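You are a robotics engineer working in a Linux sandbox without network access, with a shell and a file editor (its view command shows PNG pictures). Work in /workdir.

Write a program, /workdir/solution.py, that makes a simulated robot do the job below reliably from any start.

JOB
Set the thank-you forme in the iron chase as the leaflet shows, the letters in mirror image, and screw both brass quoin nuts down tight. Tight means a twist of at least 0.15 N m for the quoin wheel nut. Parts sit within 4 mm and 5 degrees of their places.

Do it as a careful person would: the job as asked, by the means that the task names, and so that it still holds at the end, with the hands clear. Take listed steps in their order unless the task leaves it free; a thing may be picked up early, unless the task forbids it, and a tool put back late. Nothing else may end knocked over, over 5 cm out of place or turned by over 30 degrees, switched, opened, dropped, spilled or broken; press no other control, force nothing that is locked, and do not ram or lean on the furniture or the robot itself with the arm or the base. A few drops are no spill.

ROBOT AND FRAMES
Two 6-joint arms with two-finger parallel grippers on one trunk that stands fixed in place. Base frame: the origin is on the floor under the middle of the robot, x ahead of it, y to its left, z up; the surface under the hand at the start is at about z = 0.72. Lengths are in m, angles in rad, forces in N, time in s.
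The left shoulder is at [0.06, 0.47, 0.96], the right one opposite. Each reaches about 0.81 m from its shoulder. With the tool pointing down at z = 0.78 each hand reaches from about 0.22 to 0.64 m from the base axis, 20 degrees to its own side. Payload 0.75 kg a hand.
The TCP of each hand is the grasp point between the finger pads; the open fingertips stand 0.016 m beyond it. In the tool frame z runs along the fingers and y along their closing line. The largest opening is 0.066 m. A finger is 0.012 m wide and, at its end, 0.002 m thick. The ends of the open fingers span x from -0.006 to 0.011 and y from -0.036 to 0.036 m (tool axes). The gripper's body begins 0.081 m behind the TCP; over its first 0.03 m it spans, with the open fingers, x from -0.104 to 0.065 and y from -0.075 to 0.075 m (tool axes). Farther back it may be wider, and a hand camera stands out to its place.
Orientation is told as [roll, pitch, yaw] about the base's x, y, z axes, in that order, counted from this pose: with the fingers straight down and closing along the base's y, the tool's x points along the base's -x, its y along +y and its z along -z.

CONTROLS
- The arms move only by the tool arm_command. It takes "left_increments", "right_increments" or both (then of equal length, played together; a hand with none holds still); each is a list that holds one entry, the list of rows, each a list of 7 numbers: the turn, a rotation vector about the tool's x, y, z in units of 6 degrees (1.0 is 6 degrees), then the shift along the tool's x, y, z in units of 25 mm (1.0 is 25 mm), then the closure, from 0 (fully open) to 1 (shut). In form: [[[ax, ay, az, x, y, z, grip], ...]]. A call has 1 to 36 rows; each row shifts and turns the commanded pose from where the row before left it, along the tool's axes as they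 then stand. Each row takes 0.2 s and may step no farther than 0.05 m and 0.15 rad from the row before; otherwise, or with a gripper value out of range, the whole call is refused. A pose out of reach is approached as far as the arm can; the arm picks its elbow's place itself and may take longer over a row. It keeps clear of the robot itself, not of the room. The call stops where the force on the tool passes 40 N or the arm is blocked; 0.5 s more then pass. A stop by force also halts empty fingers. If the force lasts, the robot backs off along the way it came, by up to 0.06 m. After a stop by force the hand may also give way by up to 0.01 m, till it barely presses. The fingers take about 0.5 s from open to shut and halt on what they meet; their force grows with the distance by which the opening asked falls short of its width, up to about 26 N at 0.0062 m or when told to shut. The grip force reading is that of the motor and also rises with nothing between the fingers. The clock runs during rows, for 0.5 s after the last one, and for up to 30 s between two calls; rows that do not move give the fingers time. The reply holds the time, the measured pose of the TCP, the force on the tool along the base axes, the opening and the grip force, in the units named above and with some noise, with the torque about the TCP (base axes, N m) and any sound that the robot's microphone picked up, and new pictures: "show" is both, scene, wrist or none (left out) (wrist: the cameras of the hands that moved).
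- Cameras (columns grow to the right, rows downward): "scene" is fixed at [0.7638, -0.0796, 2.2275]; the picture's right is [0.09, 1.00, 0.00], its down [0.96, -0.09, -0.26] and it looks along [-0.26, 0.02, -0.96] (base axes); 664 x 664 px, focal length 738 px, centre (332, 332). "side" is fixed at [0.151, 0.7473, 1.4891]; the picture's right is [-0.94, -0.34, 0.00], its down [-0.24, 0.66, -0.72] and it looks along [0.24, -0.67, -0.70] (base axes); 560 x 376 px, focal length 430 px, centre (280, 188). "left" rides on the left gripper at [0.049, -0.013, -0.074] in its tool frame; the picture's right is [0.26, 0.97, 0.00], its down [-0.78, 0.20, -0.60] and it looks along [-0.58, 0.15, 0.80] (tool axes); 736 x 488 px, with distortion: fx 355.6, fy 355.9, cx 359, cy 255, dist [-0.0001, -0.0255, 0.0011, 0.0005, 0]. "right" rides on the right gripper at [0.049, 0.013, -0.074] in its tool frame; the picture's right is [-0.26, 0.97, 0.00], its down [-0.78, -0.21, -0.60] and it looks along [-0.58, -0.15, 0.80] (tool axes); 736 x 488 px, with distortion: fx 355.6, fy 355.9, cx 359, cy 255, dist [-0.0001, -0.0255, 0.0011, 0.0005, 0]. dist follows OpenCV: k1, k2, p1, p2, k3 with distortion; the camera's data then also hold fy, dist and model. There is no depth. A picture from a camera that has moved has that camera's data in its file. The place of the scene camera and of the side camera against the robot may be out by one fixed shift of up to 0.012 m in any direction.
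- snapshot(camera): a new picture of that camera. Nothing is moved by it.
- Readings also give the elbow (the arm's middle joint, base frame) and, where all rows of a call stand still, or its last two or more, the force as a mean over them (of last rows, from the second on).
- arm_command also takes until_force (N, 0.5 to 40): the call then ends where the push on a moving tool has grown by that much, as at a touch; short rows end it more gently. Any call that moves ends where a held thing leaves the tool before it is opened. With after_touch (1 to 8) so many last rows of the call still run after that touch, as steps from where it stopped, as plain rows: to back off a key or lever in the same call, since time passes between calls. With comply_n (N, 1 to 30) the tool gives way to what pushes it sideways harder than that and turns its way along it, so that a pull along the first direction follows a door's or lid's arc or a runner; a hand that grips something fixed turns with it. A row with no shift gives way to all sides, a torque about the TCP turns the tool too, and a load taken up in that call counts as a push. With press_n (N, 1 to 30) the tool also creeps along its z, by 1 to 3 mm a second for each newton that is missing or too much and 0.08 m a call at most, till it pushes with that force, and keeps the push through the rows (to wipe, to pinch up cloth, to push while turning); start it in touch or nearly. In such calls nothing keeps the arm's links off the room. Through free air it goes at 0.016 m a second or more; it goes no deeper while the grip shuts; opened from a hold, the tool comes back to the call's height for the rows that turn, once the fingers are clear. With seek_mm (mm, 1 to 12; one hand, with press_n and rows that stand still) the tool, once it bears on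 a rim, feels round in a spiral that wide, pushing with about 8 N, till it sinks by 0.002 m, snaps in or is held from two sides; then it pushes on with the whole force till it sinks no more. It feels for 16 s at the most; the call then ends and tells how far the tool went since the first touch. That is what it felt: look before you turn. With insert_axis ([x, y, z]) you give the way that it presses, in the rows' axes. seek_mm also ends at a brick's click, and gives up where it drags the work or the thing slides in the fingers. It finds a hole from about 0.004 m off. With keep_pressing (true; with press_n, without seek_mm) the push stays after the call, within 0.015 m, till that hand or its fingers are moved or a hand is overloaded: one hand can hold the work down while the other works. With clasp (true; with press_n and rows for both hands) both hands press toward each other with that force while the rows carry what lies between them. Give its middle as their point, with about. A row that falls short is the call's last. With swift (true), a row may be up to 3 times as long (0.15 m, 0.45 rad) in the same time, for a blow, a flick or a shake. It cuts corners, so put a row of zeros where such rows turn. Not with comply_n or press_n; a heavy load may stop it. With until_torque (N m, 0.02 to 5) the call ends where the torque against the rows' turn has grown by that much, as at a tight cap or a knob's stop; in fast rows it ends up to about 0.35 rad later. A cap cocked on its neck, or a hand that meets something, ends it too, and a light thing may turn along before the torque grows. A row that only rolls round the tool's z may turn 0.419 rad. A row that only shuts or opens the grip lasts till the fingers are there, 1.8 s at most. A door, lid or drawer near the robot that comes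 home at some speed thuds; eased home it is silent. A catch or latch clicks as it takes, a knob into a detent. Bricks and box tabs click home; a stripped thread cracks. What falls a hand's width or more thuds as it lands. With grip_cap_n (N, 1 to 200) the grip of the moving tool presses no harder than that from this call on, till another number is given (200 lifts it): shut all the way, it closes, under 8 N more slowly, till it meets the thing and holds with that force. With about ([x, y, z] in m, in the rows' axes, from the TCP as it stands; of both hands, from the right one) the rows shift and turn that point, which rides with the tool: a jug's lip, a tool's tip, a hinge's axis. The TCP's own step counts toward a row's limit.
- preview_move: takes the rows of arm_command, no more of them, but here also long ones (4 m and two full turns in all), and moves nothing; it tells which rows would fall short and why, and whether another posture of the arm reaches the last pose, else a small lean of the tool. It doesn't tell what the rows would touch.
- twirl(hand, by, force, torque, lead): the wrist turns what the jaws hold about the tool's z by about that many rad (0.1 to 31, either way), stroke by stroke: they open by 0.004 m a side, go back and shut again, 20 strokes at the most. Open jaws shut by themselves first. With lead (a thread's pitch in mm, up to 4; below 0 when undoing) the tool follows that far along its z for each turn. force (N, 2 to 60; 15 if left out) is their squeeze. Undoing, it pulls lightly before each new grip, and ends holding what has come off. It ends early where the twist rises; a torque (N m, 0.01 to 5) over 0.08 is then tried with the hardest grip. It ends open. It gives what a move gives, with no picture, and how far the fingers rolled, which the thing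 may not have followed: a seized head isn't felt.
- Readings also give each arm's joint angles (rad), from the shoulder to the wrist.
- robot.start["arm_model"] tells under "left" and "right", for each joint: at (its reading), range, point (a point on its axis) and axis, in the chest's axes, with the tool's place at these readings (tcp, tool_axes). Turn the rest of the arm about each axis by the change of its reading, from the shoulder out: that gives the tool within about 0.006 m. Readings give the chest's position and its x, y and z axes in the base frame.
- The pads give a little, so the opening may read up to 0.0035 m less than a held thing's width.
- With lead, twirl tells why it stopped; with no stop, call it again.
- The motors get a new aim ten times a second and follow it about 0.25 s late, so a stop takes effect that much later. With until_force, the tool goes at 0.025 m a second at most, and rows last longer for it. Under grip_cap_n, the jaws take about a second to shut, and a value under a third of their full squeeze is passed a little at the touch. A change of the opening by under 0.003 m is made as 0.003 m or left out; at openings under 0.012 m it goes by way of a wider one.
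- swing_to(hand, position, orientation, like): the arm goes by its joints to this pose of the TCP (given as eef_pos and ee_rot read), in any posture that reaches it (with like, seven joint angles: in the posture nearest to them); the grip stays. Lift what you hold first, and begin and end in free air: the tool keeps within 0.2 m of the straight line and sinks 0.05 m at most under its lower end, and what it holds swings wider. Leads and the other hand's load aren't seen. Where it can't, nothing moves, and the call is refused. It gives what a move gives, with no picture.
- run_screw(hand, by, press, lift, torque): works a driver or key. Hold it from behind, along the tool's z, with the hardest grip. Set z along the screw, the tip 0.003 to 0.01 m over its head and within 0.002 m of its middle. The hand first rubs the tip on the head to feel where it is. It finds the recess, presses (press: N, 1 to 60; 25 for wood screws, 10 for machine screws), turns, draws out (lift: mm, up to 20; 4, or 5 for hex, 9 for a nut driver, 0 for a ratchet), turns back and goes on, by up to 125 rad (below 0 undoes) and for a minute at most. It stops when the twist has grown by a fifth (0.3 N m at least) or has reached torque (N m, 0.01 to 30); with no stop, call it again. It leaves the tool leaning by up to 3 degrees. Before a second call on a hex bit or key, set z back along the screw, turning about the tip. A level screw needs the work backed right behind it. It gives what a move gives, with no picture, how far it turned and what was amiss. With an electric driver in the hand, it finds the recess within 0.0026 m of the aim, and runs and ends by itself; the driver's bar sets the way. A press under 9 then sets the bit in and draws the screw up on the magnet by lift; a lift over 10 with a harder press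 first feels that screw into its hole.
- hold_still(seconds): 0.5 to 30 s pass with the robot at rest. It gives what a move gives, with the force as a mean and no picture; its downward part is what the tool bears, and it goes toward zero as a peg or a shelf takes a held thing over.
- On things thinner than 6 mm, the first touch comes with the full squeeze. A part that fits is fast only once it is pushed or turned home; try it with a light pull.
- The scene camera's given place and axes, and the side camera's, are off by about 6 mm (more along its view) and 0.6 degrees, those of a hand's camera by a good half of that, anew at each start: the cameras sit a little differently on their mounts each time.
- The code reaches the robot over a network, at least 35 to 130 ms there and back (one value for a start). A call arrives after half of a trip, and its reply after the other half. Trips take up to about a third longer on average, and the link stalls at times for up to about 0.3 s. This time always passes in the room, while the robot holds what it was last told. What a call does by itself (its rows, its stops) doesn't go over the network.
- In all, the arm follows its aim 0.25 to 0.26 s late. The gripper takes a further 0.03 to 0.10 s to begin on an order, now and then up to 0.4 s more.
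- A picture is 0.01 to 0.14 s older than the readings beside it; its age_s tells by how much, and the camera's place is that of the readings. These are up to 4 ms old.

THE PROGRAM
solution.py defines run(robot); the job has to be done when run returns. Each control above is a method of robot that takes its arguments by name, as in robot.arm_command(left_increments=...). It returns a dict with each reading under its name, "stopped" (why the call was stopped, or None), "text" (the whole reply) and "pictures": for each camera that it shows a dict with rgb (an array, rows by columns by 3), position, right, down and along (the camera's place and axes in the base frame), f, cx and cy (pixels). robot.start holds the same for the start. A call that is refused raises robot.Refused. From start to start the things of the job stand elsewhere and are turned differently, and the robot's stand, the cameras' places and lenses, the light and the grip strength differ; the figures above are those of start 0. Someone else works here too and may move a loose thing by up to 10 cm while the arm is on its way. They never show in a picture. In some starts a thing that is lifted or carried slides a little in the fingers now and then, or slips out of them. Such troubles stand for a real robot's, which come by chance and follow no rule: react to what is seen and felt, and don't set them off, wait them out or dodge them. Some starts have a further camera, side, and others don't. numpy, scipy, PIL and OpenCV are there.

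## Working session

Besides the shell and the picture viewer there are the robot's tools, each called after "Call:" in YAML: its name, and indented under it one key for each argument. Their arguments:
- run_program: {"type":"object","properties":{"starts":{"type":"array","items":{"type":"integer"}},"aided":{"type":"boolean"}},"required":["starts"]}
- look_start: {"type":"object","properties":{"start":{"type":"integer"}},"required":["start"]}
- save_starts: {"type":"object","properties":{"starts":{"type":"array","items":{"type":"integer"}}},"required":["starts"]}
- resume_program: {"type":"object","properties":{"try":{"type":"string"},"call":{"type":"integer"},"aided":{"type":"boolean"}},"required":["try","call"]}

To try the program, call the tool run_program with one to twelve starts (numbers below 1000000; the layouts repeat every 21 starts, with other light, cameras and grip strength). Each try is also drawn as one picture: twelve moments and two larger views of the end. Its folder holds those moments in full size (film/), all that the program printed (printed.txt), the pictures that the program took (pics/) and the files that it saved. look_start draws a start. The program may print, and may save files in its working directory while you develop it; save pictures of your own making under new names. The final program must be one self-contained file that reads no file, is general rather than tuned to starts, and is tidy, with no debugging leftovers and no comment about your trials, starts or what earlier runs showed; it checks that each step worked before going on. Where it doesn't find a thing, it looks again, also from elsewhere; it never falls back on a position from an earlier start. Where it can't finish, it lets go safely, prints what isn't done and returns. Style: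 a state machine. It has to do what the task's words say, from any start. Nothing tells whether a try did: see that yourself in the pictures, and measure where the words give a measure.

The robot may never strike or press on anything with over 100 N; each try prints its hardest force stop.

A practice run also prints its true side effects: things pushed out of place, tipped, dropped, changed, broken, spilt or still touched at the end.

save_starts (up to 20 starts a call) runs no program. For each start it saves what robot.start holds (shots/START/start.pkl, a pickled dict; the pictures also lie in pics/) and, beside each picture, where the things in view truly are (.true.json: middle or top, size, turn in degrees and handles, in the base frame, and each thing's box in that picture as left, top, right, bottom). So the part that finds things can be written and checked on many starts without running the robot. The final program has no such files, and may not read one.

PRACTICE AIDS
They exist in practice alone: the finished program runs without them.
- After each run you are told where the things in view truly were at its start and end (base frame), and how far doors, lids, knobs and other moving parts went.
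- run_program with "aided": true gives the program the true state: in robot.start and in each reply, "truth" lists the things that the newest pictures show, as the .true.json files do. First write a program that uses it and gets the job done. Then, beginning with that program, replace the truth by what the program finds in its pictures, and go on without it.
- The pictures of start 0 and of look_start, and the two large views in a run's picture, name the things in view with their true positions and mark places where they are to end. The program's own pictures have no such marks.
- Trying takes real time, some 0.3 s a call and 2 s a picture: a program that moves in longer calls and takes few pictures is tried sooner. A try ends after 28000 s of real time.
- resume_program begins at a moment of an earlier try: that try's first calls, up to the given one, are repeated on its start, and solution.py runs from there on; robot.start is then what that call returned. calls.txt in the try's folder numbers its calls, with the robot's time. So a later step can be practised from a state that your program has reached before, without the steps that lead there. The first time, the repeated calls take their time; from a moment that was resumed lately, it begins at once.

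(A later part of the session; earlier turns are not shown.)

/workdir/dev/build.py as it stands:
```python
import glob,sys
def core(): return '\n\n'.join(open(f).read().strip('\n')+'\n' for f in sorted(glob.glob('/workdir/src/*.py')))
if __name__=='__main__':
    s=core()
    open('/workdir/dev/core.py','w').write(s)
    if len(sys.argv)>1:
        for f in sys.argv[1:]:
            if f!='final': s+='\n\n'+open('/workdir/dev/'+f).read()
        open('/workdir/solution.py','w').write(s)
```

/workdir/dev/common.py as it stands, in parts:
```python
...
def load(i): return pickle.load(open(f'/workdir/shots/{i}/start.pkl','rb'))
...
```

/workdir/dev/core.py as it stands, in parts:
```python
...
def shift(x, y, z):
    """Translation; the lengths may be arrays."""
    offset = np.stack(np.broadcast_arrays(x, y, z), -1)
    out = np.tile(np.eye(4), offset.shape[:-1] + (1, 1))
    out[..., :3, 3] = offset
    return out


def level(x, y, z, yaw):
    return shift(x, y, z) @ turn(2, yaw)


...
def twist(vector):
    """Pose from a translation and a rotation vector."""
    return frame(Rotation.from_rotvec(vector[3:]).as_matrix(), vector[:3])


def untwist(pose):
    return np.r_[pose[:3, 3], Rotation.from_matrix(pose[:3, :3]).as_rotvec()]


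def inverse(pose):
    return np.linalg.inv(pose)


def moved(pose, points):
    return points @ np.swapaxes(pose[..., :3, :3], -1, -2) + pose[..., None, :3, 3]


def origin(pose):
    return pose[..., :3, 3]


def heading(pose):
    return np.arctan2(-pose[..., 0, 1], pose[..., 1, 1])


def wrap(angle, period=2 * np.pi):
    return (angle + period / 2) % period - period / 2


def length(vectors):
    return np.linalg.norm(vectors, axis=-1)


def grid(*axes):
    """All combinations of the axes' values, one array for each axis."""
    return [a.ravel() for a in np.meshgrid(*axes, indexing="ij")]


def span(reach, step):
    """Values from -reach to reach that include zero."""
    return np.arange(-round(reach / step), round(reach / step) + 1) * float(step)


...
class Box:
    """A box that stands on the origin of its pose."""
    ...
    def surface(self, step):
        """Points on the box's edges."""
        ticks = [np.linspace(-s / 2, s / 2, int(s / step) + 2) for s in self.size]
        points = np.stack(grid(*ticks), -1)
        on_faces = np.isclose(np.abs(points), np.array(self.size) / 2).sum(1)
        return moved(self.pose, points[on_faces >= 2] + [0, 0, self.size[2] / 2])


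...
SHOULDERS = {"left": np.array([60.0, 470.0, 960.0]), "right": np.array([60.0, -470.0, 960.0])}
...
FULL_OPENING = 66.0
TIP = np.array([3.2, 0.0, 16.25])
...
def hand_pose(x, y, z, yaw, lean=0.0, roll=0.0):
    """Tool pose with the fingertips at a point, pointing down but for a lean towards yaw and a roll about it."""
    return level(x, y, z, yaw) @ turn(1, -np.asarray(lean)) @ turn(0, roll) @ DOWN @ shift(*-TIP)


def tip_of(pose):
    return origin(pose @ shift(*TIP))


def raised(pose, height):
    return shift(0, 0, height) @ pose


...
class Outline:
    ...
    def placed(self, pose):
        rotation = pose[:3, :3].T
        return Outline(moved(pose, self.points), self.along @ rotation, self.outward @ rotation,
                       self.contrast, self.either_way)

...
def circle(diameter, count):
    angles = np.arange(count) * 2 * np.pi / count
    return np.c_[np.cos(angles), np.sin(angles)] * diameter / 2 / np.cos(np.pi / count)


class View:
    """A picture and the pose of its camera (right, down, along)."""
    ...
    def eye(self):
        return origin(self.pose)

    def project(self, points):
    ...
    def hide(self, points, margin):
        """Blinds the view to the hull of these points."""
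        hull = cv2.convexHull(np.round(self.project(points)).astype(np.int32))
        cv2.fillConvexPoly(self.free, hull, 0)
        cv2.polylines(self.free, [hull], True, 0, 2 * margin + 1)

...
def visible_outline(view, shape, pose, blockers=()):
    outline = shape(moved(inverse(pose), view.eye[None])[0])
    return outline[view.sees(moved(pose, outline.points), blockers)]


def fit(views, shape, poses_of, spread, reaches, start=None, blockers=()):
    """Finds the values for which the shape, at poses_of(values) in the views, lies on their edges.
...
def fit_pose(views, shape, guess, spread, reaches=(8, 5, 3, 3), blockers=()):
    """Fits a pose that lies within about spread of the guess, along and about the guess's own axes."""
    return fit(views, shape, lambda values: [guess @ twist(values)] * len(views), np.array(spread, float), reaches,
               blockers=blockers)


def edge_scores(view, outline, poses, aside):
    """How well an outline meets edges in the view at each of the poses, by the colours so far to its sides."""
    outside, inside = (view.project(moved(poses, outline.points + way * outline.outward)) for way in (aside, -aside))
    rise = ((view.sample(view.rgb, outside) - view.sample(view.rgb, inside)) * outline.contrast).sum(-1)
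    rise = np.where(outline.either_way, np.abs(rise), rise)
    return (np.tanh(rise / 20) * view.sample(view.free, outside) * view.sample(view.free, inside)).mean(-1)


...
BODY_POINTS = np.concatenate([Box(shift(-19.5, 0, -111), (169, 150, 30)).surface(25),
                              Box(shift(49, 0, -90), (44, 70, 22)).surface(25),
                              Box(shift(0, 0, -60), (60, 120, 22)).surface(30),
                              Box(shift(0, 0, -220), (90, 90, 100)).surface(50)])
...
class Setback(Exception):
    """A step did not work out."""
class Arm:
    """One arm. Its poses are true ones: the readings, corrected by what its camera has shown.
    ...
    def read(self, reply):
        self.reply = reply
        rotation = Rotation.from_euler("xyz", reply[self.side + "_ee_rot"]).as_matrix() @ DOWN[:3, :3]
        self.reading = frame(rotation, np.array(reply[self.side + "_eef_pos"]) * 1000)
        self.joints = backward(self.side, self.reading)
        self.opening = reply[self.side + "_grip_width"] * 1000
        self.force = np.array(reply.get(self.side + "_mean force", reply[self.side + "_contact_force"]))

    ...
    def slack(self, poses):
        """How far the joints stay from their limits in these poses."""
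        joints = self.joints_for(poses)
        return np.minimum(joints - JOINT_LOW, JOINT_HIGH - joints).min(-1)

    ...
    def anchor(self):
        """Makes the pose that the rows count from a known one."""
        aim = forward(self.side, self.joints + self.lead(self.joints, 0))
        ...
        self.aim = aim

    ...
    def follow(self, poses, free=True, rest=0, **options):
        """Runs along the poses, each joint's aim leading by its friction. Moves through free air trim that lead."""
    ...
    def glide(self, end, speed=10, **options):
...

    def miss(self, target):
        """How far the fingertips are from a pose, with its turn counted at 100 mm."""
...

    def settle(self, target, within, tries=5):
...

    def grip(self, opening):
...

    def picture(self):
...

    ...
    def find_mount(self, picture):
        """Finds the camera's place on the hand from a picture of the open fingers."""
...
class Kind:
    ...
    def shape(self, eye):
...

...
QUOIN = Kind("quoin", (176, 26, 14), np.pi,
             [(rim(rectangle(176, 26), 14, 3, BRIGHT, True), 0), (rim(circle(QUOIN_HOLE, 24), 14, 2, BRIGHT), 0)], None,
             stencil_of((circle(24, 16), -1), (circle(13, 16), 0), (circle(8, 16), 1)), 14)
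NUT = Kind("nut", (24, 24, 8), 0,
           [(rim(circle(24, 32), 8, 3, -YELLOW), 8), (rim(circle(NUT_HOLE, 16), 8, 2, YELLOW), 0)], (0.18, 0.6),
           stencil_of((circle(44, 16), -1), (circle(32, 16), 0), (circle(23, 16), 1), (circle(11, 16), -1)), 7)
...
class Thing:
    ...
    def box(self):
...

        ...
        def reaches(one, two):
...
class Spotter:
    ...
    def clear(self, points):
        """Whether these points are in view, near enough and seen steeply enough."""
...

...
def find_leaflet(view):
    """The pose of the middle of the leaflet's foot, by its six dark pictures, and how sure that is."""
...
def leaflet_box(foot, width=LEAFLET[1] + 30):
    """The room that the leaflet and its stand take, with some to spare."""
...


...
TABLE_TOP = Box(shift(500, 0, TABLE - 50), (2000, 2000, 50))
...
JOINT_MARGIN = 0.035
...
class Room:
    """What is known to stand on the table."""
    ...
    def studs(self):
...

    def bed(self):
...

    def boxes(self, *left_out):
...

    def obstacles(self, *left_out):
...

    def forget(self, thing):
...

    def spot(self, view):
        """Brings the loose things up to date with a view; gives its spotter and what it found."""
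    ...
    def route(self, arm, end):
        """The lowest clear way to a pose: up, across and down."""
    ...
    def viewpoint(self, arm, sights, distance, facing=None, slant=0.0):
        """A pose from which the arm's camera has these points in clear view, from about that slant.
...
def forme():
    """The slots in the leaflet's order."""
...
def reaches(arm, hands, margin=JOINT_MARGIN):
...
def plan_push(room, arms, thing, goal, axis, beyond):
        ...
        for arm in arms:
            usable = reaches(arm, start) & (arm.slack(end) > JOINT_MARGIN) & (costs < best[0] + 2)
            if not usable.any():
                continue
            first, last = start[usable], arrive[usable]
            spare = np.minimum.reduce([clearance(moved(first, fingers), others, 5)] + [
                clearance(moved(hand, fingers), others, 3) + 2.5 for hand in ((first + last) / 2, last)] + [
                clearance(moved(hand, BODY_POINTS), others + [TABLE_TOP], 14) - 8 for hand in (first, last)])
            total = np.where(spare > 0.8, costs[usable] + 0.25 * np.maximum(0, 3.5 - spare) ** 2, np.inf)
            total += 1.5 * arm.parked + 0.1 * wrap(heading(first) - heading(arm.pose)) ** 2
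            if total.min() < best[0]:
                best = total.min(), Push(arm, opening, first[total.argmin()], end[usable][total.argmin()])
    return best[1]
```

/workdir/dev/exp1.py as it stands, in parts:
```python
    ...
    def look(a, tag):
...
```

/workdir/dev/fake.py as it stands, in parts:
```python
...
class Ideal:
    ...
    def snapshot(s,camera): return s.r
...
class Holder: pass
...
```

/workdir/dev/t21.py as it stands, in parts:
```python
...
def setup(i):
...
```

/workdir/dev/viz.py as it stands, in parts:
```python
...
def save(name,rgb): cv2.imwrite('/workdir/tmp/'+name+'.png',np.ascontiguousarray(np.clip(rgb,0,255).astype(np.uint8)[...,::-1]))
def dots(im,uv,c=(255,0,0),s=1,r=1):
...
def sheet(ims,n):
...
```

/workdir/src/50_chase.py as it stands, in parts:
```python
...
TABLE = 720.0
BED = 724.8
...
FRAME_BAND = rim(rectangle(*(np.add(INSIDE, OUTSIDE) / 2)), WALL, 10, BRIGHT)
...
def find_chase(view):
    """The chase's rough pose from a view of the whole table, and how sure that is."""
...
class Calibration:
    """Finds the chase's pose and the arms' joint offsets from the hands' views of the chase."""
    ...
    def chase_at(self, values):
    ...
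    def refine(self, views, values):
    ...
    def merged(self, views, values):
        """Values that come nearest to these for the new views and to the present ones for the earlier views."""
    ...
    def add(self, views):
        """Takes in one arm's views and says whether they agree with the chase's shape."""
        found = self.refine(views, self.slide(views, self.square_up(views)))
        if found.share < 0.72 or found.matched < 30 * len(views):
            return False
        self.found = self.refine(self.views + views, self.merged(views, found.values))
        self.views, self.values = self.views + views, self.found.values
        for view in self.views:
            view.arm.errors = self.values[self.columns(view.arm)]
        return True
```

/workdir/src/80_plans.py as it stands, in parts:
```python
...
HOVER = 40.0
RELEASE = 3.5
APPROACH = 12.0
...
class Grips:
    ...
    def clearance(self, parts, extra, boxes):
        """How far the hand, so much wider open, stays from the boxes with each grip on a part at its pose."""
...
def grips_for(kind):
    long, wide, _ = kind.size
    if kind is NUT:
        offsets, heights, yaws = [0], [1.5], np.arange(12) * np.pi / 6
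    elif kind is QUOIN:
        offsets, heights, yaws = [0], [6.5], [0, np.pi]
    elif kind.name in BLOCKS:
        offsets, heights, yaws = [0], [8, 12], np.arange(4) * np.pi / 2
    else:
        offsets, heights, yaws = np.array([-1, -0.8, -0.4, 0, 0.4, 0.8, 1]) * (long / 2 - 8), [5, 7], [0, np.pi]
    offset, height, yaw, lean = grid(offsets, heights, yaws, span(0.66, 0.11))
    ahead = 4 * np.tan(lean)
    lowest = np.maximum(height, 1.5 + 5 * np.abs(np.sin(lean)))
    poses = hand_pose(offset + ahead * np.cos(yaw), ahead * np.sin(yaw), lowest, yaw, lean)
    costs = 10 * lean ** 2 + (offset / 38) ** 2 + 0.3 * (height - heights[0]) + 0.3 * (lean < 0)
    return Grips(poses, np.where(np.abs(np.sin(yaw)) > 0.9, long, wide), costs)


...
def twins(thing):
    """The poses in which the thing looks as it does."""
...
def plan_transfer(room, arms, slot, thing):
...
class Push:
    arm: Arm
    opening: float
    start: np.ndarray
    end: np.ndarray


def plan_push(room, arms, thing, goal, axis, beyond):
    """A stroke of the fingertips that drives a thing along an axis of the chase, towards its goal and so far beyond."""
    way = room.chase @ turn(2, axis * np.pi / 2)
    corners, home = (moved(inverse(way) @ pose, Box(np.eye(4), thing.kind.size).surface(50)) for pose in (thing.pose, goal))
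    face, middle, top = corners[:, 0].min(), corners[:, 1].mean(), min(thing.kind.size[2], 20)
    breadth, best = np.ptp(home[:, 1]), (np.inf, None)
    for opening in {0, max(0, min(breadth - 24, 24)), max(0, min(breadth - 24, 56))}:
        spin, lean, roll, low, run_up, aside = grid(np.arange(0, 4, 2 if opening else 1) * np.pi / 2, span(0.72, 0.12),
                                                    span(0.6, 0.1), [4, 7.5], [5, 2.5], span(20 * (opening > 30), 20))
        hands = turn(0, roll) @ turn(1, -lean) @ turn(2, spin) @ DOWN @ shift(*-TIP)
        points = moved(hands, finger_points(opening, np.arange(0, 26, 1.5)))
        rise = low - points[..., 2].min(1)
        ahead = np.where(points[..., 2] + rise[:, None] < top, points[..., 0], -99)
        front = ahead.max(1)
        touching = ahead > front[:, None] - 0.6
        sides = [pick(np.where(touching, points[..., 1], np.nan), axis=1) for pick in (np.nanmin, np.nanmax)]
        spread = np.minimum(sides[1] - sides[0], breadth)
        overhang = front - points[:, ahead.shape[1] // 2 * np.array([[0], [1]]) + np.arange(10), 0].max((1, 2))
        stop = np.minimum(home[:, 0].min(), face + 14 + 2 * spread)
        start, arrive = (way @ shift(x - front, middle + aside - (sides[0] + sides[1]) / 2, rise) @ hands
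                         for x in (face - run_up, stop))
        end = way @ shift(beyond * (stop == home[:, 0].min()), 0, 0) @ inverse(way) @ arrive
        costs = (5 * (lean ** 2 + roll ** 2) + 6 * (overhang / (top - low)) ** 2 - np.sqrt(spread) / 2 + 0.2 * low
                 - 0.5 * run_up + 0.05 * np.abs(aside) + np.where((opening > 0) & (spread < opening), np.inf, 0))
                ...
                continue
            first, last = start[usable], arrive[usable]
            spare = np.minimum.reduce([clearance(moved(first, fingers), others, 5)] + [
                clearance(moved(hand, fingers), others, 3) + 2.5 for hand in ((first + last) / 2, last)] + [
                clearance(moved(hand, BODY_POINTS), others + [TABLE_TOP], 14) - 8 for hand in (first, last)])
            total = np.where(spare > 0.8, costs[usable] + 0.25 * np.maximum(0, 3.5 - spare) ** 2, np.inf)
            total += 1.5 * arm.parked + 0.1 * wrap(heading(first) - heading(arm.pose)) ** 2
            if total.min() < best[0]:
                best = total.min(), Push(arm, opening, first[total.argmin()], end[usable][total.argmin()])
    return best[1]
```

View /workdir/start0/pics/000_scene.png

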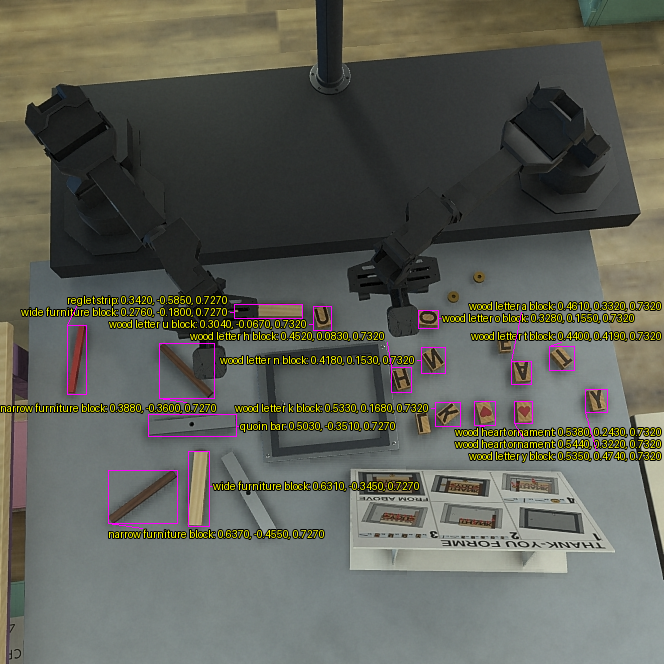

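View /workdir/start0/pics/000_left.png

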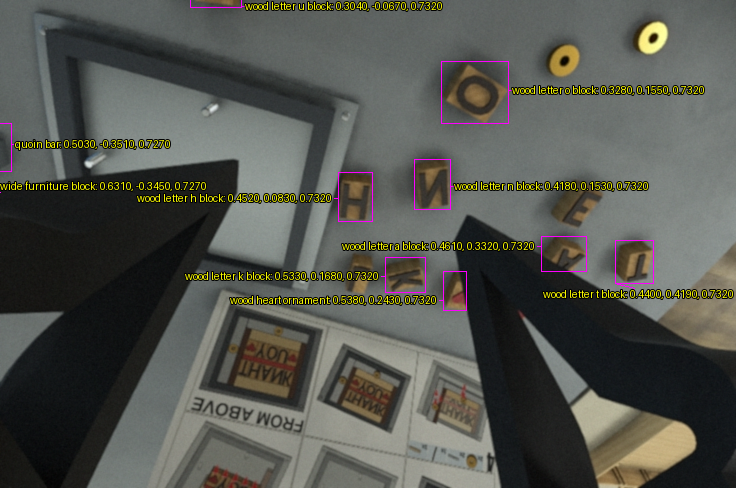

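```bash
cd /workdir && cat > src/85_survey.py <<'EOF'
# ---------------------------------------------------------- searching the table

class Coverage:
    """The spots on the table that the arms can reach, and which of them a search has yet to see."""
    DISTANCES = (290, 215, 250)
    FACINGS = (0.0, 1.2, -1.2)

    def __init__(self, room, near):
        x, y = grid(np.arange(210, 800, 30), span(690, 30))
        spots = np.c_[x, y, np.full_like(y, TABLE + 14)]
        reach = np.min([length((spots - shoulder)[:, :2]) for shoulder in SHOULDERS.values()], 0)
        self.spots = spots[(reach < 730) & (clearance(spots[:, None], [room.bed(), room.leaflet]) > 15)]
        self.neighbours = length(self.spots[:, None] - self.spots) < 125
        self.unseen = np.ones(len(self.spots), bool)
        self.near, self.round = near, 0

    def next_spots(self, side):
        """A patch of unseen spots: a large one, near the place of interest and on this arm's side of the table."""
        gains = (self.neighbours & self.unseen).sum(1)
        costs = (length(self.spots - self.near) / 100 - np.sqrt(gains) / 2
                 + 2 * (self.spots[:, 1] * SHOULDERS[side][1] < 0))
        first = np.where(self.unseen, costs, np.inf).argmin()
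        best = np.where(self.neighbours[first], gains - length(self.spots - self.spots[first]) / 30, -np.inf).argmax()
        patch = self.spots[self.neighbours[best] & self.unseen]
        self.unseen &= length(self.spots - self.spots[first]) > 35
        return patch

    def tick_off(self, spotter):
        around = [spotter.clear(self.spots + offset) for offset in np.c_[circle(44, 4), np.zeros(4)]]
        self.unseen &= ~np.all(around, 0)

    def roughly_done(self):
        return (self.neighbours & self.unseen).sum(1).max() < 12

    def next_round(self):
        self.unseen[:] = True
        self.round += 1
        return self.round < len(self.DISTANCES)
EOF
cat > src/90_job.py <<'EOF'
# ------------------------------------------------------------------ the job

PARKS = {"left": hand_pose(340, 517, 930, 0.17), "right": hand_pose(340, -517, 930, -0.17)}
# Views of the chase: the spot in it (for the left arm), the camera's distance, the hand's facing and the slant.
CHASE_VIEWS = [((0, 0), 330, 0.0, 0.2), ((0, 0), 270, 1.1, 0.3), ((-40, 40), 190, 2.0, 0.3), ((40, 40), 170, 0.6, 0.1),
               ((-40, -40), 170, -0.5, 0.2), ((0, 0), 270, -1.2, 0.3), ((-40, 40), 200, -2.1, 0.3)]
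MOST_SETBACKS = 12
MOST_PUSHES = 9


class Job:
    """The state machine. A state is a method that does one step, checks it and returns the next state."""

    def __init__(self, robot):
        self.robot, self.room = robot, Room()
        self.arms = [Arm(robot, side) for side in SHOULDERS]
        self.arm = self.arms[0]
        self.to_do = forme()
        self.calibration = self.coverage = None
        self.thing = self.plan = self.source = None
        self.setbacks = self.pushes = 0

    @property
    def slot(self):
        return self.to_do[0]

    @property
    def goal(self):
        return self.room.chase @ self.slot.pose

    def run(self):
        state = self.prepare
        while state:
            state = self.step(state)

    def step(self, state):
        try:
            return state()
        except (Setback, self.robot.Refused) as setback:
            print(f"{state.__name__}: {setback}")
            self.setbacks += 1
            return self.recover if self.setbacks < MOST_SETBACKS else self.finish

    # Moves and looks that several states share.

    def nearest_arm(self, point):
        return min(self.arms, key=lambda arm: length(point - SHOULDERS[arm.side]))

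    def park(self, arm):
        if not arm.parked:
            arm.drift = np.eye(4)
            arm.follow(self.room.route(arm, PARKS[arm.side]))
            arm.parked = True

    def travel(self, arm, pose, opening=None):
        """Takes an arm to a pose, with the other one out of its way."""
        for other in self.arms:
            if other is not arm:
                self.park(other)
        self.arm, arm.parked, arm.drift = arm, False, np.eye(4)
        if opening is not None:
            arm.asked_opening = opening
        arm.follow(self.room.route(arm, pose))

    def view_from_above(self, arm, sights, distance, facing=None, slant=0.0):
        pose = self.room.viewpoint(arm, sights, distance, facing, slant)
        if pose is None:
            return None
        self.travel(arm, pose, FULL_OPENING)
        return arm.look()

    def lift(self, height=HOVER):
        self.arm.glide(raised(self.arm.pose, height))

    def align(self, view):
        """Corrects the arm's pose, and the view's, by where the chase shows."""
        found = fit_pose([view], chase_shape, self.room.chase, [1.5, 1.5, 1, 0.004, 0.004, 0.004], (12, 8, 5, 4),
                         self.room.boxes() + self.room.studs())
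        if found.matched > 25 and found.share > 0.5:
            correction = self.room.chase @ inverse(found.pose)
            self.arm.drift, view.pose = correction @ self.arm.drift, correction @ view.pose

    def locate(self, view, reach):
        """Updates the present thing's pose from a view, and says whether it shows well enough."""
        found = find_near(view, self.thing, reach, self.room.obstacles(self.thing))
        sure = found.share > 0.55 and found.matched > 20 and found.doubt[:2].max() < 0.8
        if sure:
            self.thing.pose = found.pose
        return sure

    def locate_in_chase(self):
        self.arm.grip(FULL_OPENING)
        view = self.arm.look()
        for facing in (0.0, 1.2, -1.2, None):
            if view:
                self.align(view)
                if self.locate(view, 12):
                    return
            if facing is not None:
                view = self.view_from_above(self.arm, self.thing.box.surface(50), 200, facing)
        self.lose()

    def lose(self):
        """Gives up what was known of the present thing, so that it is searched for."""
        self.room.forget(self.thing)
        self.coverage = Coverage(self.room, origin(self.thing.pose))
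        self.arm.load = None
        raise Setback(f"the {self.thing.kind.name} is not where it was")

    def check_hold(self):
        self.thing.pose = self.arm.pose @ self.arm.in_hand
        if not -4.5 < self.arm.opening - self.plan.width < 2:
            self.lose()

    def look_at_load(self):
        """Finds how the thing sits in the fingers; gives the view with the thing blanked out."""
        arm = self.arm
        view = arm.look()
        self.check_hold()
        found = find_in_hand(view, arm)
        if found.share > 0.5 and found.matched > 15:
            arm.in_hand = inverse(arm.pose) @ found.pose
        view.hide(Box(arm.pose @ arm.in_hand, arm.load.kind.size).surface(50), 6)
        return view

    def hand_for(self, pose):
        return pose @ inverse(self.arm.in_hand)

    def let_go(self):
        arm = self.arm
        self.thing.pose = arm.pose @ arm.in_hand
        arm.grip(self.plan.width + RELEASE)
        arm.load = None
        self.lift()

    # The states.

    def prepare(self):
        """Parks the arms, finds the cameras on the hands, and the chase and the leaflet on the table."""
        for arm in self.arms:
            arm.anchor()
            seen = arm.find_mount(self.robot.start["pictures"][arm.side])
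            self.park(arm)
            if not seen:
                arm.find_mount(arm.picture())
        scene = View(self.robot.snapshot(camera="scene")["pictures"]["scene"])
        (chase, chase_score), (leaflet, leaflet_score) = find_chase(scene), find_leaflet(scene)
        if chase_score < 0.3:
            raise Setback("the chase is not in sight")
        self.room.chase, self.calibration = chase, Calibration(chase)
        if leaflet_score > 0.5:
            self.room.leaflet = leaflet_box(leaflet)
        return self.calibrate

    def calibrate(self):
        """Measures the chase and each arm's joint offsets."""
        room, calibration = self.room, self.calibration
        for arm in self.arms:
            if arm.errors.any():
                continue
            mirror = np.sign(SHOULDERS[arm.side][1])
            views = [self.view_from_above(arm, moved(room.chase, FRAME_BAND.points / 2 + (x, mirror * y, 0)),
                                          distance + 15 * self.setbacks, mirror * facing, slant)
                     for (x, y), distance, facing, slant in CHASE_VIEWS]
            if not calibration.add([view for view in views if view]):
                raise Setback("the views of the chase do not agree")
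            chase = calibration.chase_at(calibration.values)
            room.leaflet.pose = shift(*origin(chase - room.chase)) @ room.leaflet.pose
            room.chase = chase
        self.calibration, self.coverage = None, Coverage(room, origin(room.chase))
        return self.survey

    def scan(self):
        coverage = self.coverage
        spots = coverage.next_spots(self.arm.side)
        view = self.view_from_above(self.nearest_arm(spots.mean(0)), spots, coverage.DISTANCES[coverage.round],
                                    coverage.FACINGS[coverage.round])
        if view:
            coverage.tick_off(self.room.spot(view)[0])

    def survey(self):
        """Looks over the whole table once."""
        self.scan()
        return self.choose if self.coverage.roughly_done() else self.survey

    def choose(self):
        """Picks a part for the next slot."""
        if not self.to_do:
            return self.finish
        candidates = [thing for thing in self.room.loose if thing.kind is self.slot.kind]
        if not candidates:
            return self.search
        self.thing = max(candidates, key=lambda thing: thing.score)
        return self.inspect

    def search(self):
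        """Looks at another patch of the table for a part that is missing."""
        if not self.coverage.unseen.any() and not self.coverage.next_round():
            return self.finish
        self.scan()
        return self.choose

    def inspect(self):
        """Makes sure from near by what the part is, how it lies and what lies round it."""
        thing = self.thing
        for facing in (None, 1.0):
            view = self.view_from_above(self.nearest_arm(origin(thing.pose)), thing.box.surface(50),
                                        200 + thing.kind.size[0] / 4, facing)
            found = [other for other in self.room.spot(view)[1] if other.kind is thing.kind] if view else []
            if found:
                self.thing = min(found, key=lambda other: length(origin(other.pose - thing.pose)))
                return self.grasp
        self.lose()

    def grasp(self):
        thing = self.thing
        plan = self.plan = plan_transfer(self.room, self.arms, self.slot, thing)
        arm = plan.arm
        self.travel(arm, raised(thing.pose @ plan.grip, HOVER), FULL_OPENING)
        found = find_near(arm.look(), thing, 7, self.room.obstacles(thing))
        if found.share < 0.5:
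            raise Setback("the part does not show under the hand")
        hand = found.pose @ plan.grip
        above = raised(hand, max(thing.kind.size[2] + 5 - tip_of(plan.grip)[2], 0))
        arm.asked_opening = plan.width + APPROACH
        arm.glide(above)
        arm.settle(above, 1.5)
        arm.glide(hand, 5)
        arm.settle(hand, 1.2, 3)
        if arm.miss(hand) > 4:
            raise Setback("the fingers do not get down beside the part")
        arm.grip(0)
        self.source = arm.pose
        arm.load, arm.in_hand = thing, centred(inverse(arm.pose) @ found.pose, plan.grip)
        self.check_hold()
        self.room.forget(thing)
        self.lift()
        self.look_at_load()
        return self.carry

    def carry(self):
        self.travel(self.arm, raised(self.plan.target, HOVER - 6) @ self.plan.grip)
        self.check_hold()
        if self.plan.staged:
            return self.stage
        return {QUOIN: self.seat_quoin, NUT: self.start_nut}.get(self.slot.kind, self.set_down)

    def stage(self):
        """Lays the part on the table, to be taken again with another grip or by the other arm."""
        self.look_at_load()
        self.arm.glide(self.hand_for(self.plan.target), 5)
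        self.arm.settle(self.hand_for(self.plan.target), 2, 2)
        self.let_go()
        self.thing.pose = self.plan.target
        self.room.loose.append(self.thing)
        return self.inspect

    def lower(self, target, above, within):
        """Lines the load up so far above a pose and lowers it; gives how far it stays above that."""
        arm, hand = self.arm, self.hand_for(target)
        arm.glide(raised(hand, above))
        arm.settle(raised(hand, above), within, 8)
        arm.glide(hand, 4, free=False)
        self.check_hold()
        return tip_of(arm.pose)[2] - tip_of(hand)[2]

    def set_down(self):
        """Lays the part on the chase's bed, near its slot."""
        arm = self.arm
        self.align(self.look_at_load())
        target = self.plan.target
        if self.lower(target, 25, 1.0) > 3.5:
            raise Setback("the part does not get down to the bed")
        self.let_go()
        self.thing.pose = level(*origin(self.thing.pose)[:2], BED, heading(self.thing.pose))
        self.room.placed[self.slot], self.pushes = self.thing, 0
        return self.nudge

    def nudge(self):
        """Pushes the part towards the far left corner, a stroke at a time, until it sits in its slot."""
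        thing, room = self.thing, self.room
        self.locate_in_chase()
        gaps = gaps_to(room.chase, thing, self.goal)
        for axis in np.argsort(-gaps):
            push = gaps[axis] > 1.5 and self.pushes < MOST_PUSHES and plan_push(room, self.arms, thing, self.goal, axis, 3)
            if push:
                self.push(push)
                return self.nudge
        if gaps.max() > 3.5:
            raise Setback("the part does not go into its slot")
        return self.next_slot

    def push(self, push):
        arm = push.arm
        self.pushes += 1
        self.travel(arm, raised(push.start, 24), push.opening)
        arm.settle(raised(push.start, 24), 1.2)
        arm.glide(push.start, 5)
        arm.settle(push.start, 1.2, 2)
        if tip_of(arm.pose)[2] - tip_of(push.start)[2] > 3.5:
            self.lift()
            return
        arm.glide(push.end, 2.5, free=False)
        self.thing.pose = push.outcome
        back = origin(push.start - push.end)
        arm.glide(shift(*back * min(1, 6 / length(back))) @ push.end, free=False)
        self.lift()

    def seat_quoin(self):
        """Lowers the quoin over its stud as far as the fingers can follow, and lets it drop home."""
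        arm = self.arm
        self.align(self.look_at_load())
        target = self.plan.target
        if self.lower(target, 15.5, 0.5) > 2.5:
            raise Setback("the quoin does not go over its stud")
        self.let_go()
        self.thing.pose = raised(target, -8.5)
        self.room.placed[self.slot] = self.thing
        self.locate_in_chase()
        return self.next_slot

    def start_nut(self):
        self.align(self.look_at_load())
        self.lower(self.plan.target, 7, 0.5)
        return None

    def next_slot(self):
        self.to_do.pop(0)
        self.setbacks = 0
        return self.choose

    def recover(self):
        """Gets the hand clear after a setback and goes on from what it holds."""
        arm = self.arm
        if self.calibration or self.room.chase is None:
            return self.calibrate if self.calibration else self.prepare
        if not arm.load:
            arm.grip(min(arm.opening + RELEASE, FULL_OPENING))
        self.lift(max(0, TABLE + 55 - tip_of(arm.pose)[2]))
        if arm.load:
            return self.carry
        return self.nudge if self.slot in self.room.placed else self.choose

    def finish(self):
        for arm in self.arms:
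            self.park(arm)
        if self.to_do:
            print("Not done:", ", ".join(slot.kind.name for slot in self.to_do))
        return None


def run(robot):
    Job(robot).run()
EOF
cat > src/62_tracking.py <<'EOF'
def find_near(view, thing, reach, blockers):
    """Fits a thing that lies within reach of its last known pose."""
    kind = thing.kind
    outline = visible_outline(view, kind.shape, thing.pose, blockers)
    swing = reach / kind.size[0] * 1.5 * bool(kind.period)
    x, y, yaw = grid(span(reach, 1.2), span(reach, 1.2), span(swing, 2.5 / kind.size[0]))
    poses = thing.pose @ level(x, y, 0, yaw)
    scores = -0.002 * (np.hypot(x, y) + np.abs(yaw) * kind.size[0] / 2)
    if len(outline.points):
        scores += edge_scores(view, outline, poses, 1.0)
    spread = [2, 2, 1, 0, 0, 3 / kind.size[0] * bool(kind.period)]
    return fit_pose([view], kind.shape, poses[scores.argmax()], spread, (7, 5, 4), blockers)


def find_in_hand(view, arm):
    """Fits the load, which may have slid and swung between the fingers."""
    tip, held = arm.pose @ shift(*TIP), shift(*-TIP) @ arm.in_hand
    spread = np.array([3, 0.7, 2, 0.015, 0.06, 0.02])
    return fit([view], arm.load.kind.shape, lambda values: [tip @ twist(values) @ held], spread, (22, 15, 10, 7, 5, 4))


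def centred(in_hand, grip):
    """A part's pose in the hand once the fingers have shut on it, which takes up any error across them."""
    error = untwist(in_hand @ grip)
    return twist(error * [1, 0, 1, 0, 1, 0]) @ inverse(grip)
EOF
python - <<'EOF'
import re
p='/workdir/src/80_plans.py'; s=open(p).read()
s=s.replace("""    lowest = np.maximum(height, 1.5 + 5 * np.abs(np.sin(lean)))
""","""    lowest = np.maximum(height, (heights[0] if kind is QUOIN else 1.5) + 5 * np.abs(np.sin(lean)))
""")
s=s.replace("""    start: np.ndarray
    end: np.ndarray


def plan_push(""","""    start: np.ndarray
    end: np.ndarray
    outcome: np.ndarray


def gaps_to(chase, thing, goal):
    \"\"\"How far the thing's corners, at most, are short of their places along the chase's two axes.\"\"\"
    corners = Box(np.eye(4), thing.kind.size).surface(500)
    pose = min(twins(thing), key=lambda twin: abs(wrap(heading(twin) - heading(goal))))
    return ((moved(goal, corners) - moved(pose, corners)) @ chase[:3, :2]).max(0)


def plan_push(""")
s=s.replace("""                best = total.min(), Push(arm, opening, first[total.argmin()], end[usable][total.argmin()])
""","""                pick = total.argmin()
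                outcome = shift(*way[:3, 0] * (stop[usable][pick] - corners[:, 0].min())) @ thing.pose
                best = total[pick], Push(arm, opening, first[pick], end[usable][pick], outcome)
""")
s=s.replace("""        sides = [pick(np.where(touching, points[..., 1], np.nan), axis=1) for pick in (np.nanmin, np.nanmax)]""","""        sides = [end_of(np.where(touching, points[..., 1], np.nan), axis=1) for end_of in (np.nanmin, np.nanmax)]""")
open(p,'w').write(s)
p='/workdir/src/50_chase.py'; s=open(p).read()
s=s.replace("""        self.found = self.refine(self.views + views, self.merged(views, found.values))
        self.views, self.values = self.views + views, self.found.values
""","""        self.values = self.refine(self.views + views, self.merged(views, found.values)).values
        self.views += views
""")
open(p,'w').write(s)
EOF
cd dev; python build.py; export OMP_NUM_THREADS=1 OPENBLAS_NUM_THREADS=1; time python t21.py 19 10; cat exp1.py | head -40
```

```text
19 [545. -20.] nar:r0>l13o26(3,12)l24l7 wid:r25o62(48,9)r32r30 K:l25(36,12)l22NONE N:l38(36,3)l27r39 A:l0>r32(27,27)r23r32 H:l0>r32(5,16)r22r23 T:r25(3,16)r22r18 reg:r19o50(16,5)r30r13 hea:l19(12,3)l14r35 U:l25(12,5)l15r27 O:r25(5,16)r18r18 Y:l0>r6(16,27)r9r14 hea:l0>r13(9,3)r7r18 wid:r0o64(3,21)r0r21 nar:r0o54(5,7)r9r7 quo:r13 quo:r6 nut:l13 nut:l0>r6 65s
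10 [ 540. -135.] nar:r13o26(7,12)r21r7 wid:r19o24(21,5)r21r9 K:l0>r25(3,12)r18r18 N:r13(7,16)r13r14 A:l0>r0(36,5)r7r9 H:l0>r6(9,3)r7r7 T:l0>r0(9,3)r7r7 reg:r0(16,3)r7r15 hea:l0>r6(3,9)r7r7 U:r0(9,3)r7r7 O:r0(9,3)r7r7 Y:l0>r0(9,3)r7r7 hea:l0>r0(9,3)r7r18 wid:r0o64(3,21)r0r7 nar:r0o54(5,7)r7r7 quo:r0 quo:r0 nut:l0>r0 nut:l0>r0 88s
def run(robot):
    robot = Recorder(robot); log = []
    try: explore(robot, log)
    except Exception: traceback.print_exc()
    pickle.dump(log, open('tags.pkl', 'wb'))


def explore(robot, log):
    room = Room(); A = {s: Arm(robot, s) for s in SHOULDERS}
    def go(a, T): a.follow(room.route(a, T), free=False, rest=1)
    def park(a): go(a, hand_pose(340, SHOULDERS[a.side][1] * 1.1, 930, 0))
    def look(a, tag):
        v = a.look(); log.append((robot.n, a.side, tag)); return v
    for a in A.values():
        a.anchor(); park(a)
    r = robot.snapshot(camera='scene'); log.append((robot.n, 'scene', 'scene'))
    rough, score = find_chase(View(r['pictures']['scene'])); room.chase = rough
    room.leaflet = leaflet_box(origin(rough)[0] + 105, 300, 0, 1000)
    rs = np.random.default_rng(1)
    for a in A.values():
        for dist, slant in ((300, 0), (260, .6), (190, 0)):
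            for facing in (0, .8, 1.6, 2.5, -2.5, -1.6, -.8):
                T = room.viewpoint(a, origin(rough), dist, facing, 0.25, slant)
                if T is not None: go(a, T); look(a, 'chase')
        sg = 1 if a.side == 'left' else -1
        for rad, az in ((560, -1.1), (580, -.55), (560, 0), (420, .4), (280, 0), (300, -.6), (380, -1.1)):
            T = room.viewpoint(a, np.r_[SHOULDERS[a.side][:2] + rad * np.array([np.cos(az), sg * np.sin(az)]), TABLE], 290)
            if T is not None: go(a, T); look(a, 'survey')
        T = hand_pose(420, sg * 130, 790, -sg * .5, .1); go(a, T); q = a.joints + a.lead.mean(0)
        amp = np.array([10, 30, 24, 14, 14, 14]) / 1000
        for k in range(50):
            ph = (k / 40 + np.array([0, 0, .25, .1, .6, .35])) * 2 * np.pi
            a.send((q + amp * np.arcsin(np.sin(ph)) / (np.pi / 2))[None]); log.append((robot.n, a.side, 'ramp'))
        park(a)
real	1m35.222s
user	2m22.062s
sys	0m20.431s
```

```bash
cd /workdir/dev; export OMP_NUM_THREADS=1 OPENBLAS_NUM_THREADS=1; cat > t22.py <<'EOF'
from t21 import *
room,arms=setup(19); S=forme()
for s in S[:2]: room.placed[s]=Thing(s.kind,room.chase@s.pose)
goal=room.chase@S[2].pose; th=Thing(S[2].kind,shift(0,-12,0)@goal); print(origin(goal),heading(room.chase))
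for arm in arms:
  for yy in (40,30,20,10,0):
    lean,yaw=grid(np.arange(0,1.2,.05),span(1.2,.1))
    H=hand_pose(origin(goal)[0],yy,BED+7,yaw,lean); ok=reaches(arm,H); ok2=arm.slack(H)>JOINT_MARGIN
    print(arm.side,yy,[(round(lean[o].min(),2),round(lean[o].max(),2)) if o.any() else None for o in (ok,ok2)])
print(plan_push(room,arms,th,goal,1,3))
EOF
python t22.py
```

```text
[585.8  52.6 724.8] -0.0
left 40 [(np.float64(0.5), np.float64(1.15)), (np.float64(0.5), np.float64(1.15))]
left 30 [(np.float64(0.5), np.float64(1.15)), (np.float64(0.5), np.float64(1.15))]
left 20 [(np.float64(0.55), np.float64(1.15)), (np.float64(0.55), np.float64(1.15))]
left 10 [(np.float64(0.6), np.float64(1.15)), (np.float64(0.6), np.float64(1.15))]
left 0 [(np.float64(0.65), np.float64(1.15)), (np.float64(0.65), np.float64(1.15))]
right 40 [None, None]
right 30 [None, None]
right 20 [(np.float64(0.8), np.float64(1.15)), (np.float64(0.8), np.float64(1.15))]
right 10 [(np.float64(0.7), np.float64(1.15)), (np.float64(0.7), np.float64(1.15))]
right 0 [(np.float64(0.65), np.float64(1.15)), (np.float64(0.65), np.float64(1.15))]
None
```

```bash
cd /workdir/dev; export OMP_NUM_THREADS=1 OPENBLAS_NUM_THREADS=1; cat > t22.py <<'EOF'
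from t21 import *
import inspect
room,arms=setup(19); S=forme()
for s in S[:2]: room.placed[s]=Thing(s.kind,room.chase@s.pose)
goal=room.chase@S[2].pose; th=Thing(S[2].kind,shift(0,-12,0)@goal)
src=inspect.getsource(plan_push).replace("            total = np.where","            print(arm.side,opening,usable.sum(),spare.max(),clearance(moved(first, fingers), others, 5).max(),clearance(moved(first, BODY_POINTS), [room.leaflet], 14).max(),clearance(moved(first, BODY_POINTS), [TABLE_TOP], 14).max())\n            total = np.where")
exec(src)
print(plan_push(room,arms,th,goal,1,3) is None)
print([ (t.kind.name,origin(t.pose)) for t in room.loose if length(origin(t.pose-goal))<200], room.leaflet.pose)
EOF
python t22.py
```

```text
left 0 50 -8.441921989995194 5.0 14.0 14.0
True
[('K', array([448., 177., 720.]))] [[  0.9   0.    0.5 809.9]
 [ -0.    1.   -0.  243.1]
 [ -0.5   0.    0.9 664.3]
 [  0.    0.    0.    1. ]]
```

```bash
cd /workdir/dev; export OMP_NUM_THREADS=1 OPENBLAS_NUM_THREADS=1; sed -i 's/^src=.*/src=inspect.getsource(plan_push).replace("            total = np.where","            print(np.c_[spin[usable],lean[usable]*10,roll[usable]*10,low[usable],tip_of(first),spare,clearance(moved(first, fingers), others, 5),clearance(moved(last, fingers), others, 5),clearance(moved(last, BODY_POINTS), others, 14)][::4])\\n            total = np.where")/' t22.py; python t22.py
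```

```text
[[  0.   -7.2  -6.    4.  594.1  -5.3 732.8 -30.4   5.    5.   -3.3]
 [  0.   -7.2  -5.    4.  593.5  -5.3 732.7 -29.1   5.    5.   -6.3]
 [  0.   -6.   -6.    7.5 601.4  -3.9 735.9 -18.2   1.9   1.9  -1.8]
 [  0.   -4.8  -6.    4.  603.1   0.3 732.   -8.4   0.5   0.5  -0.3]
 [  1.6  -7.2  -6.    7.5 600.   -4.7 736.3 -32.7   1.9   1.9  -6.8]
 [  1.6  -4.8  -6.    4.  603.4  -1.4 732.4 -14.1  -1.3  -1.3  -6.1]
 [  3.1  -7.2  -6.    4.  598.4  -2.2 732.8 -13.5   4.7   4.7  -4.6]
 [  3.1  -7.2  -5.    4.  597.7   0.3 732.7 -11.    4.9   4.9  -3. ]
 [  3.1  -6.   -6.    7.5 605.4  -0.6 735.9  -9.7  -2.1  -2.1  -1.7]
 [  3.1  -4.8  -6.    7.5 606.9   4.  735.5  -9.2  -3.3  -3.3  -1.2]
 [  4.7  -7.2  -6.    7.5 596.6  -2.2 736.3 -12.9   5.    5.   -4.9]
 [  4.7  -6.   -6.    4.  598.4  -0.7 732.6 -11.4   3.6   3.6  -3.4]
 [  4.7  -4.8  -6.    7.5 603.4  -1.4 735.9  -9.1  -1.   -1.   -1.1]]
True
[('K', array([448., 177., 720.]))] [[  0.9   0.    0.5 809.9]
 [ -0.    1.   -0.  243.1]
 [ -0.5   0.    0.9 664.3]
 [  0.    0.    0.    1. ]]
```

```bash
cd /workdir/dev; export OMP_NUM_THREADS=1 OPENBLAS_NUM_THREADS=1; cat > t23.py <<'EOF'
from fake import *
from common import load
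import viz
ims=[]
for i in (0,1,2,3,4,5,6,7):
    r=Holder(); r.start=load(i)
    for cam in ('scene','side'):
        if cam not in r.start['pictures']: continue
        v=View(r.start['pictures'][cam])
        for s in SHOULDERS:
            a=Arm(r,s); c=v.project(origin(a.pose@shift(-20,0,-80))).astype(int); R=60 if cam=='scene' else 100
            if not (R<c[0]<v.rgb.shape[1]-R and R<c[1]<v.rgb.shape[0]-R): continue
            im=255*(np.clip(r.start['pictures'][cam]['rgb']/255.*2.2,0,1))**.7; k=200/R
            im=cv2.resize(im[c[1]-R:c[1]+R,c[0]-R:c[0]+R].astype(np.uint8),None,fx=k,fy=k,interpolation=cv2.INTER_CUBIC)
            viz.dots(im,v.project(moved(a.pose,Box(shift(-19.5, 0, -111), (169, 150, 30)).surface(10)))-c+R,(255,0,0),k,1); ims.append((cam,im))
print([c for c,_ in ims])
viz.save('a',viz.sheet([m for c,m in ims if c=='side'][:4]+[m for c,m in ims if c=='scene'][:2],3))
EOF
python t23.py
```

```text
['scene', 'scene', 'scene', 'scene', 'scene', 'scene', 'side', 'side', 'scene', 'scene', 'side', 'scene', 'scene', 'side', 'scene', 'scene', 'side', 'scene', 'scene', 'scene', 'scene']
```

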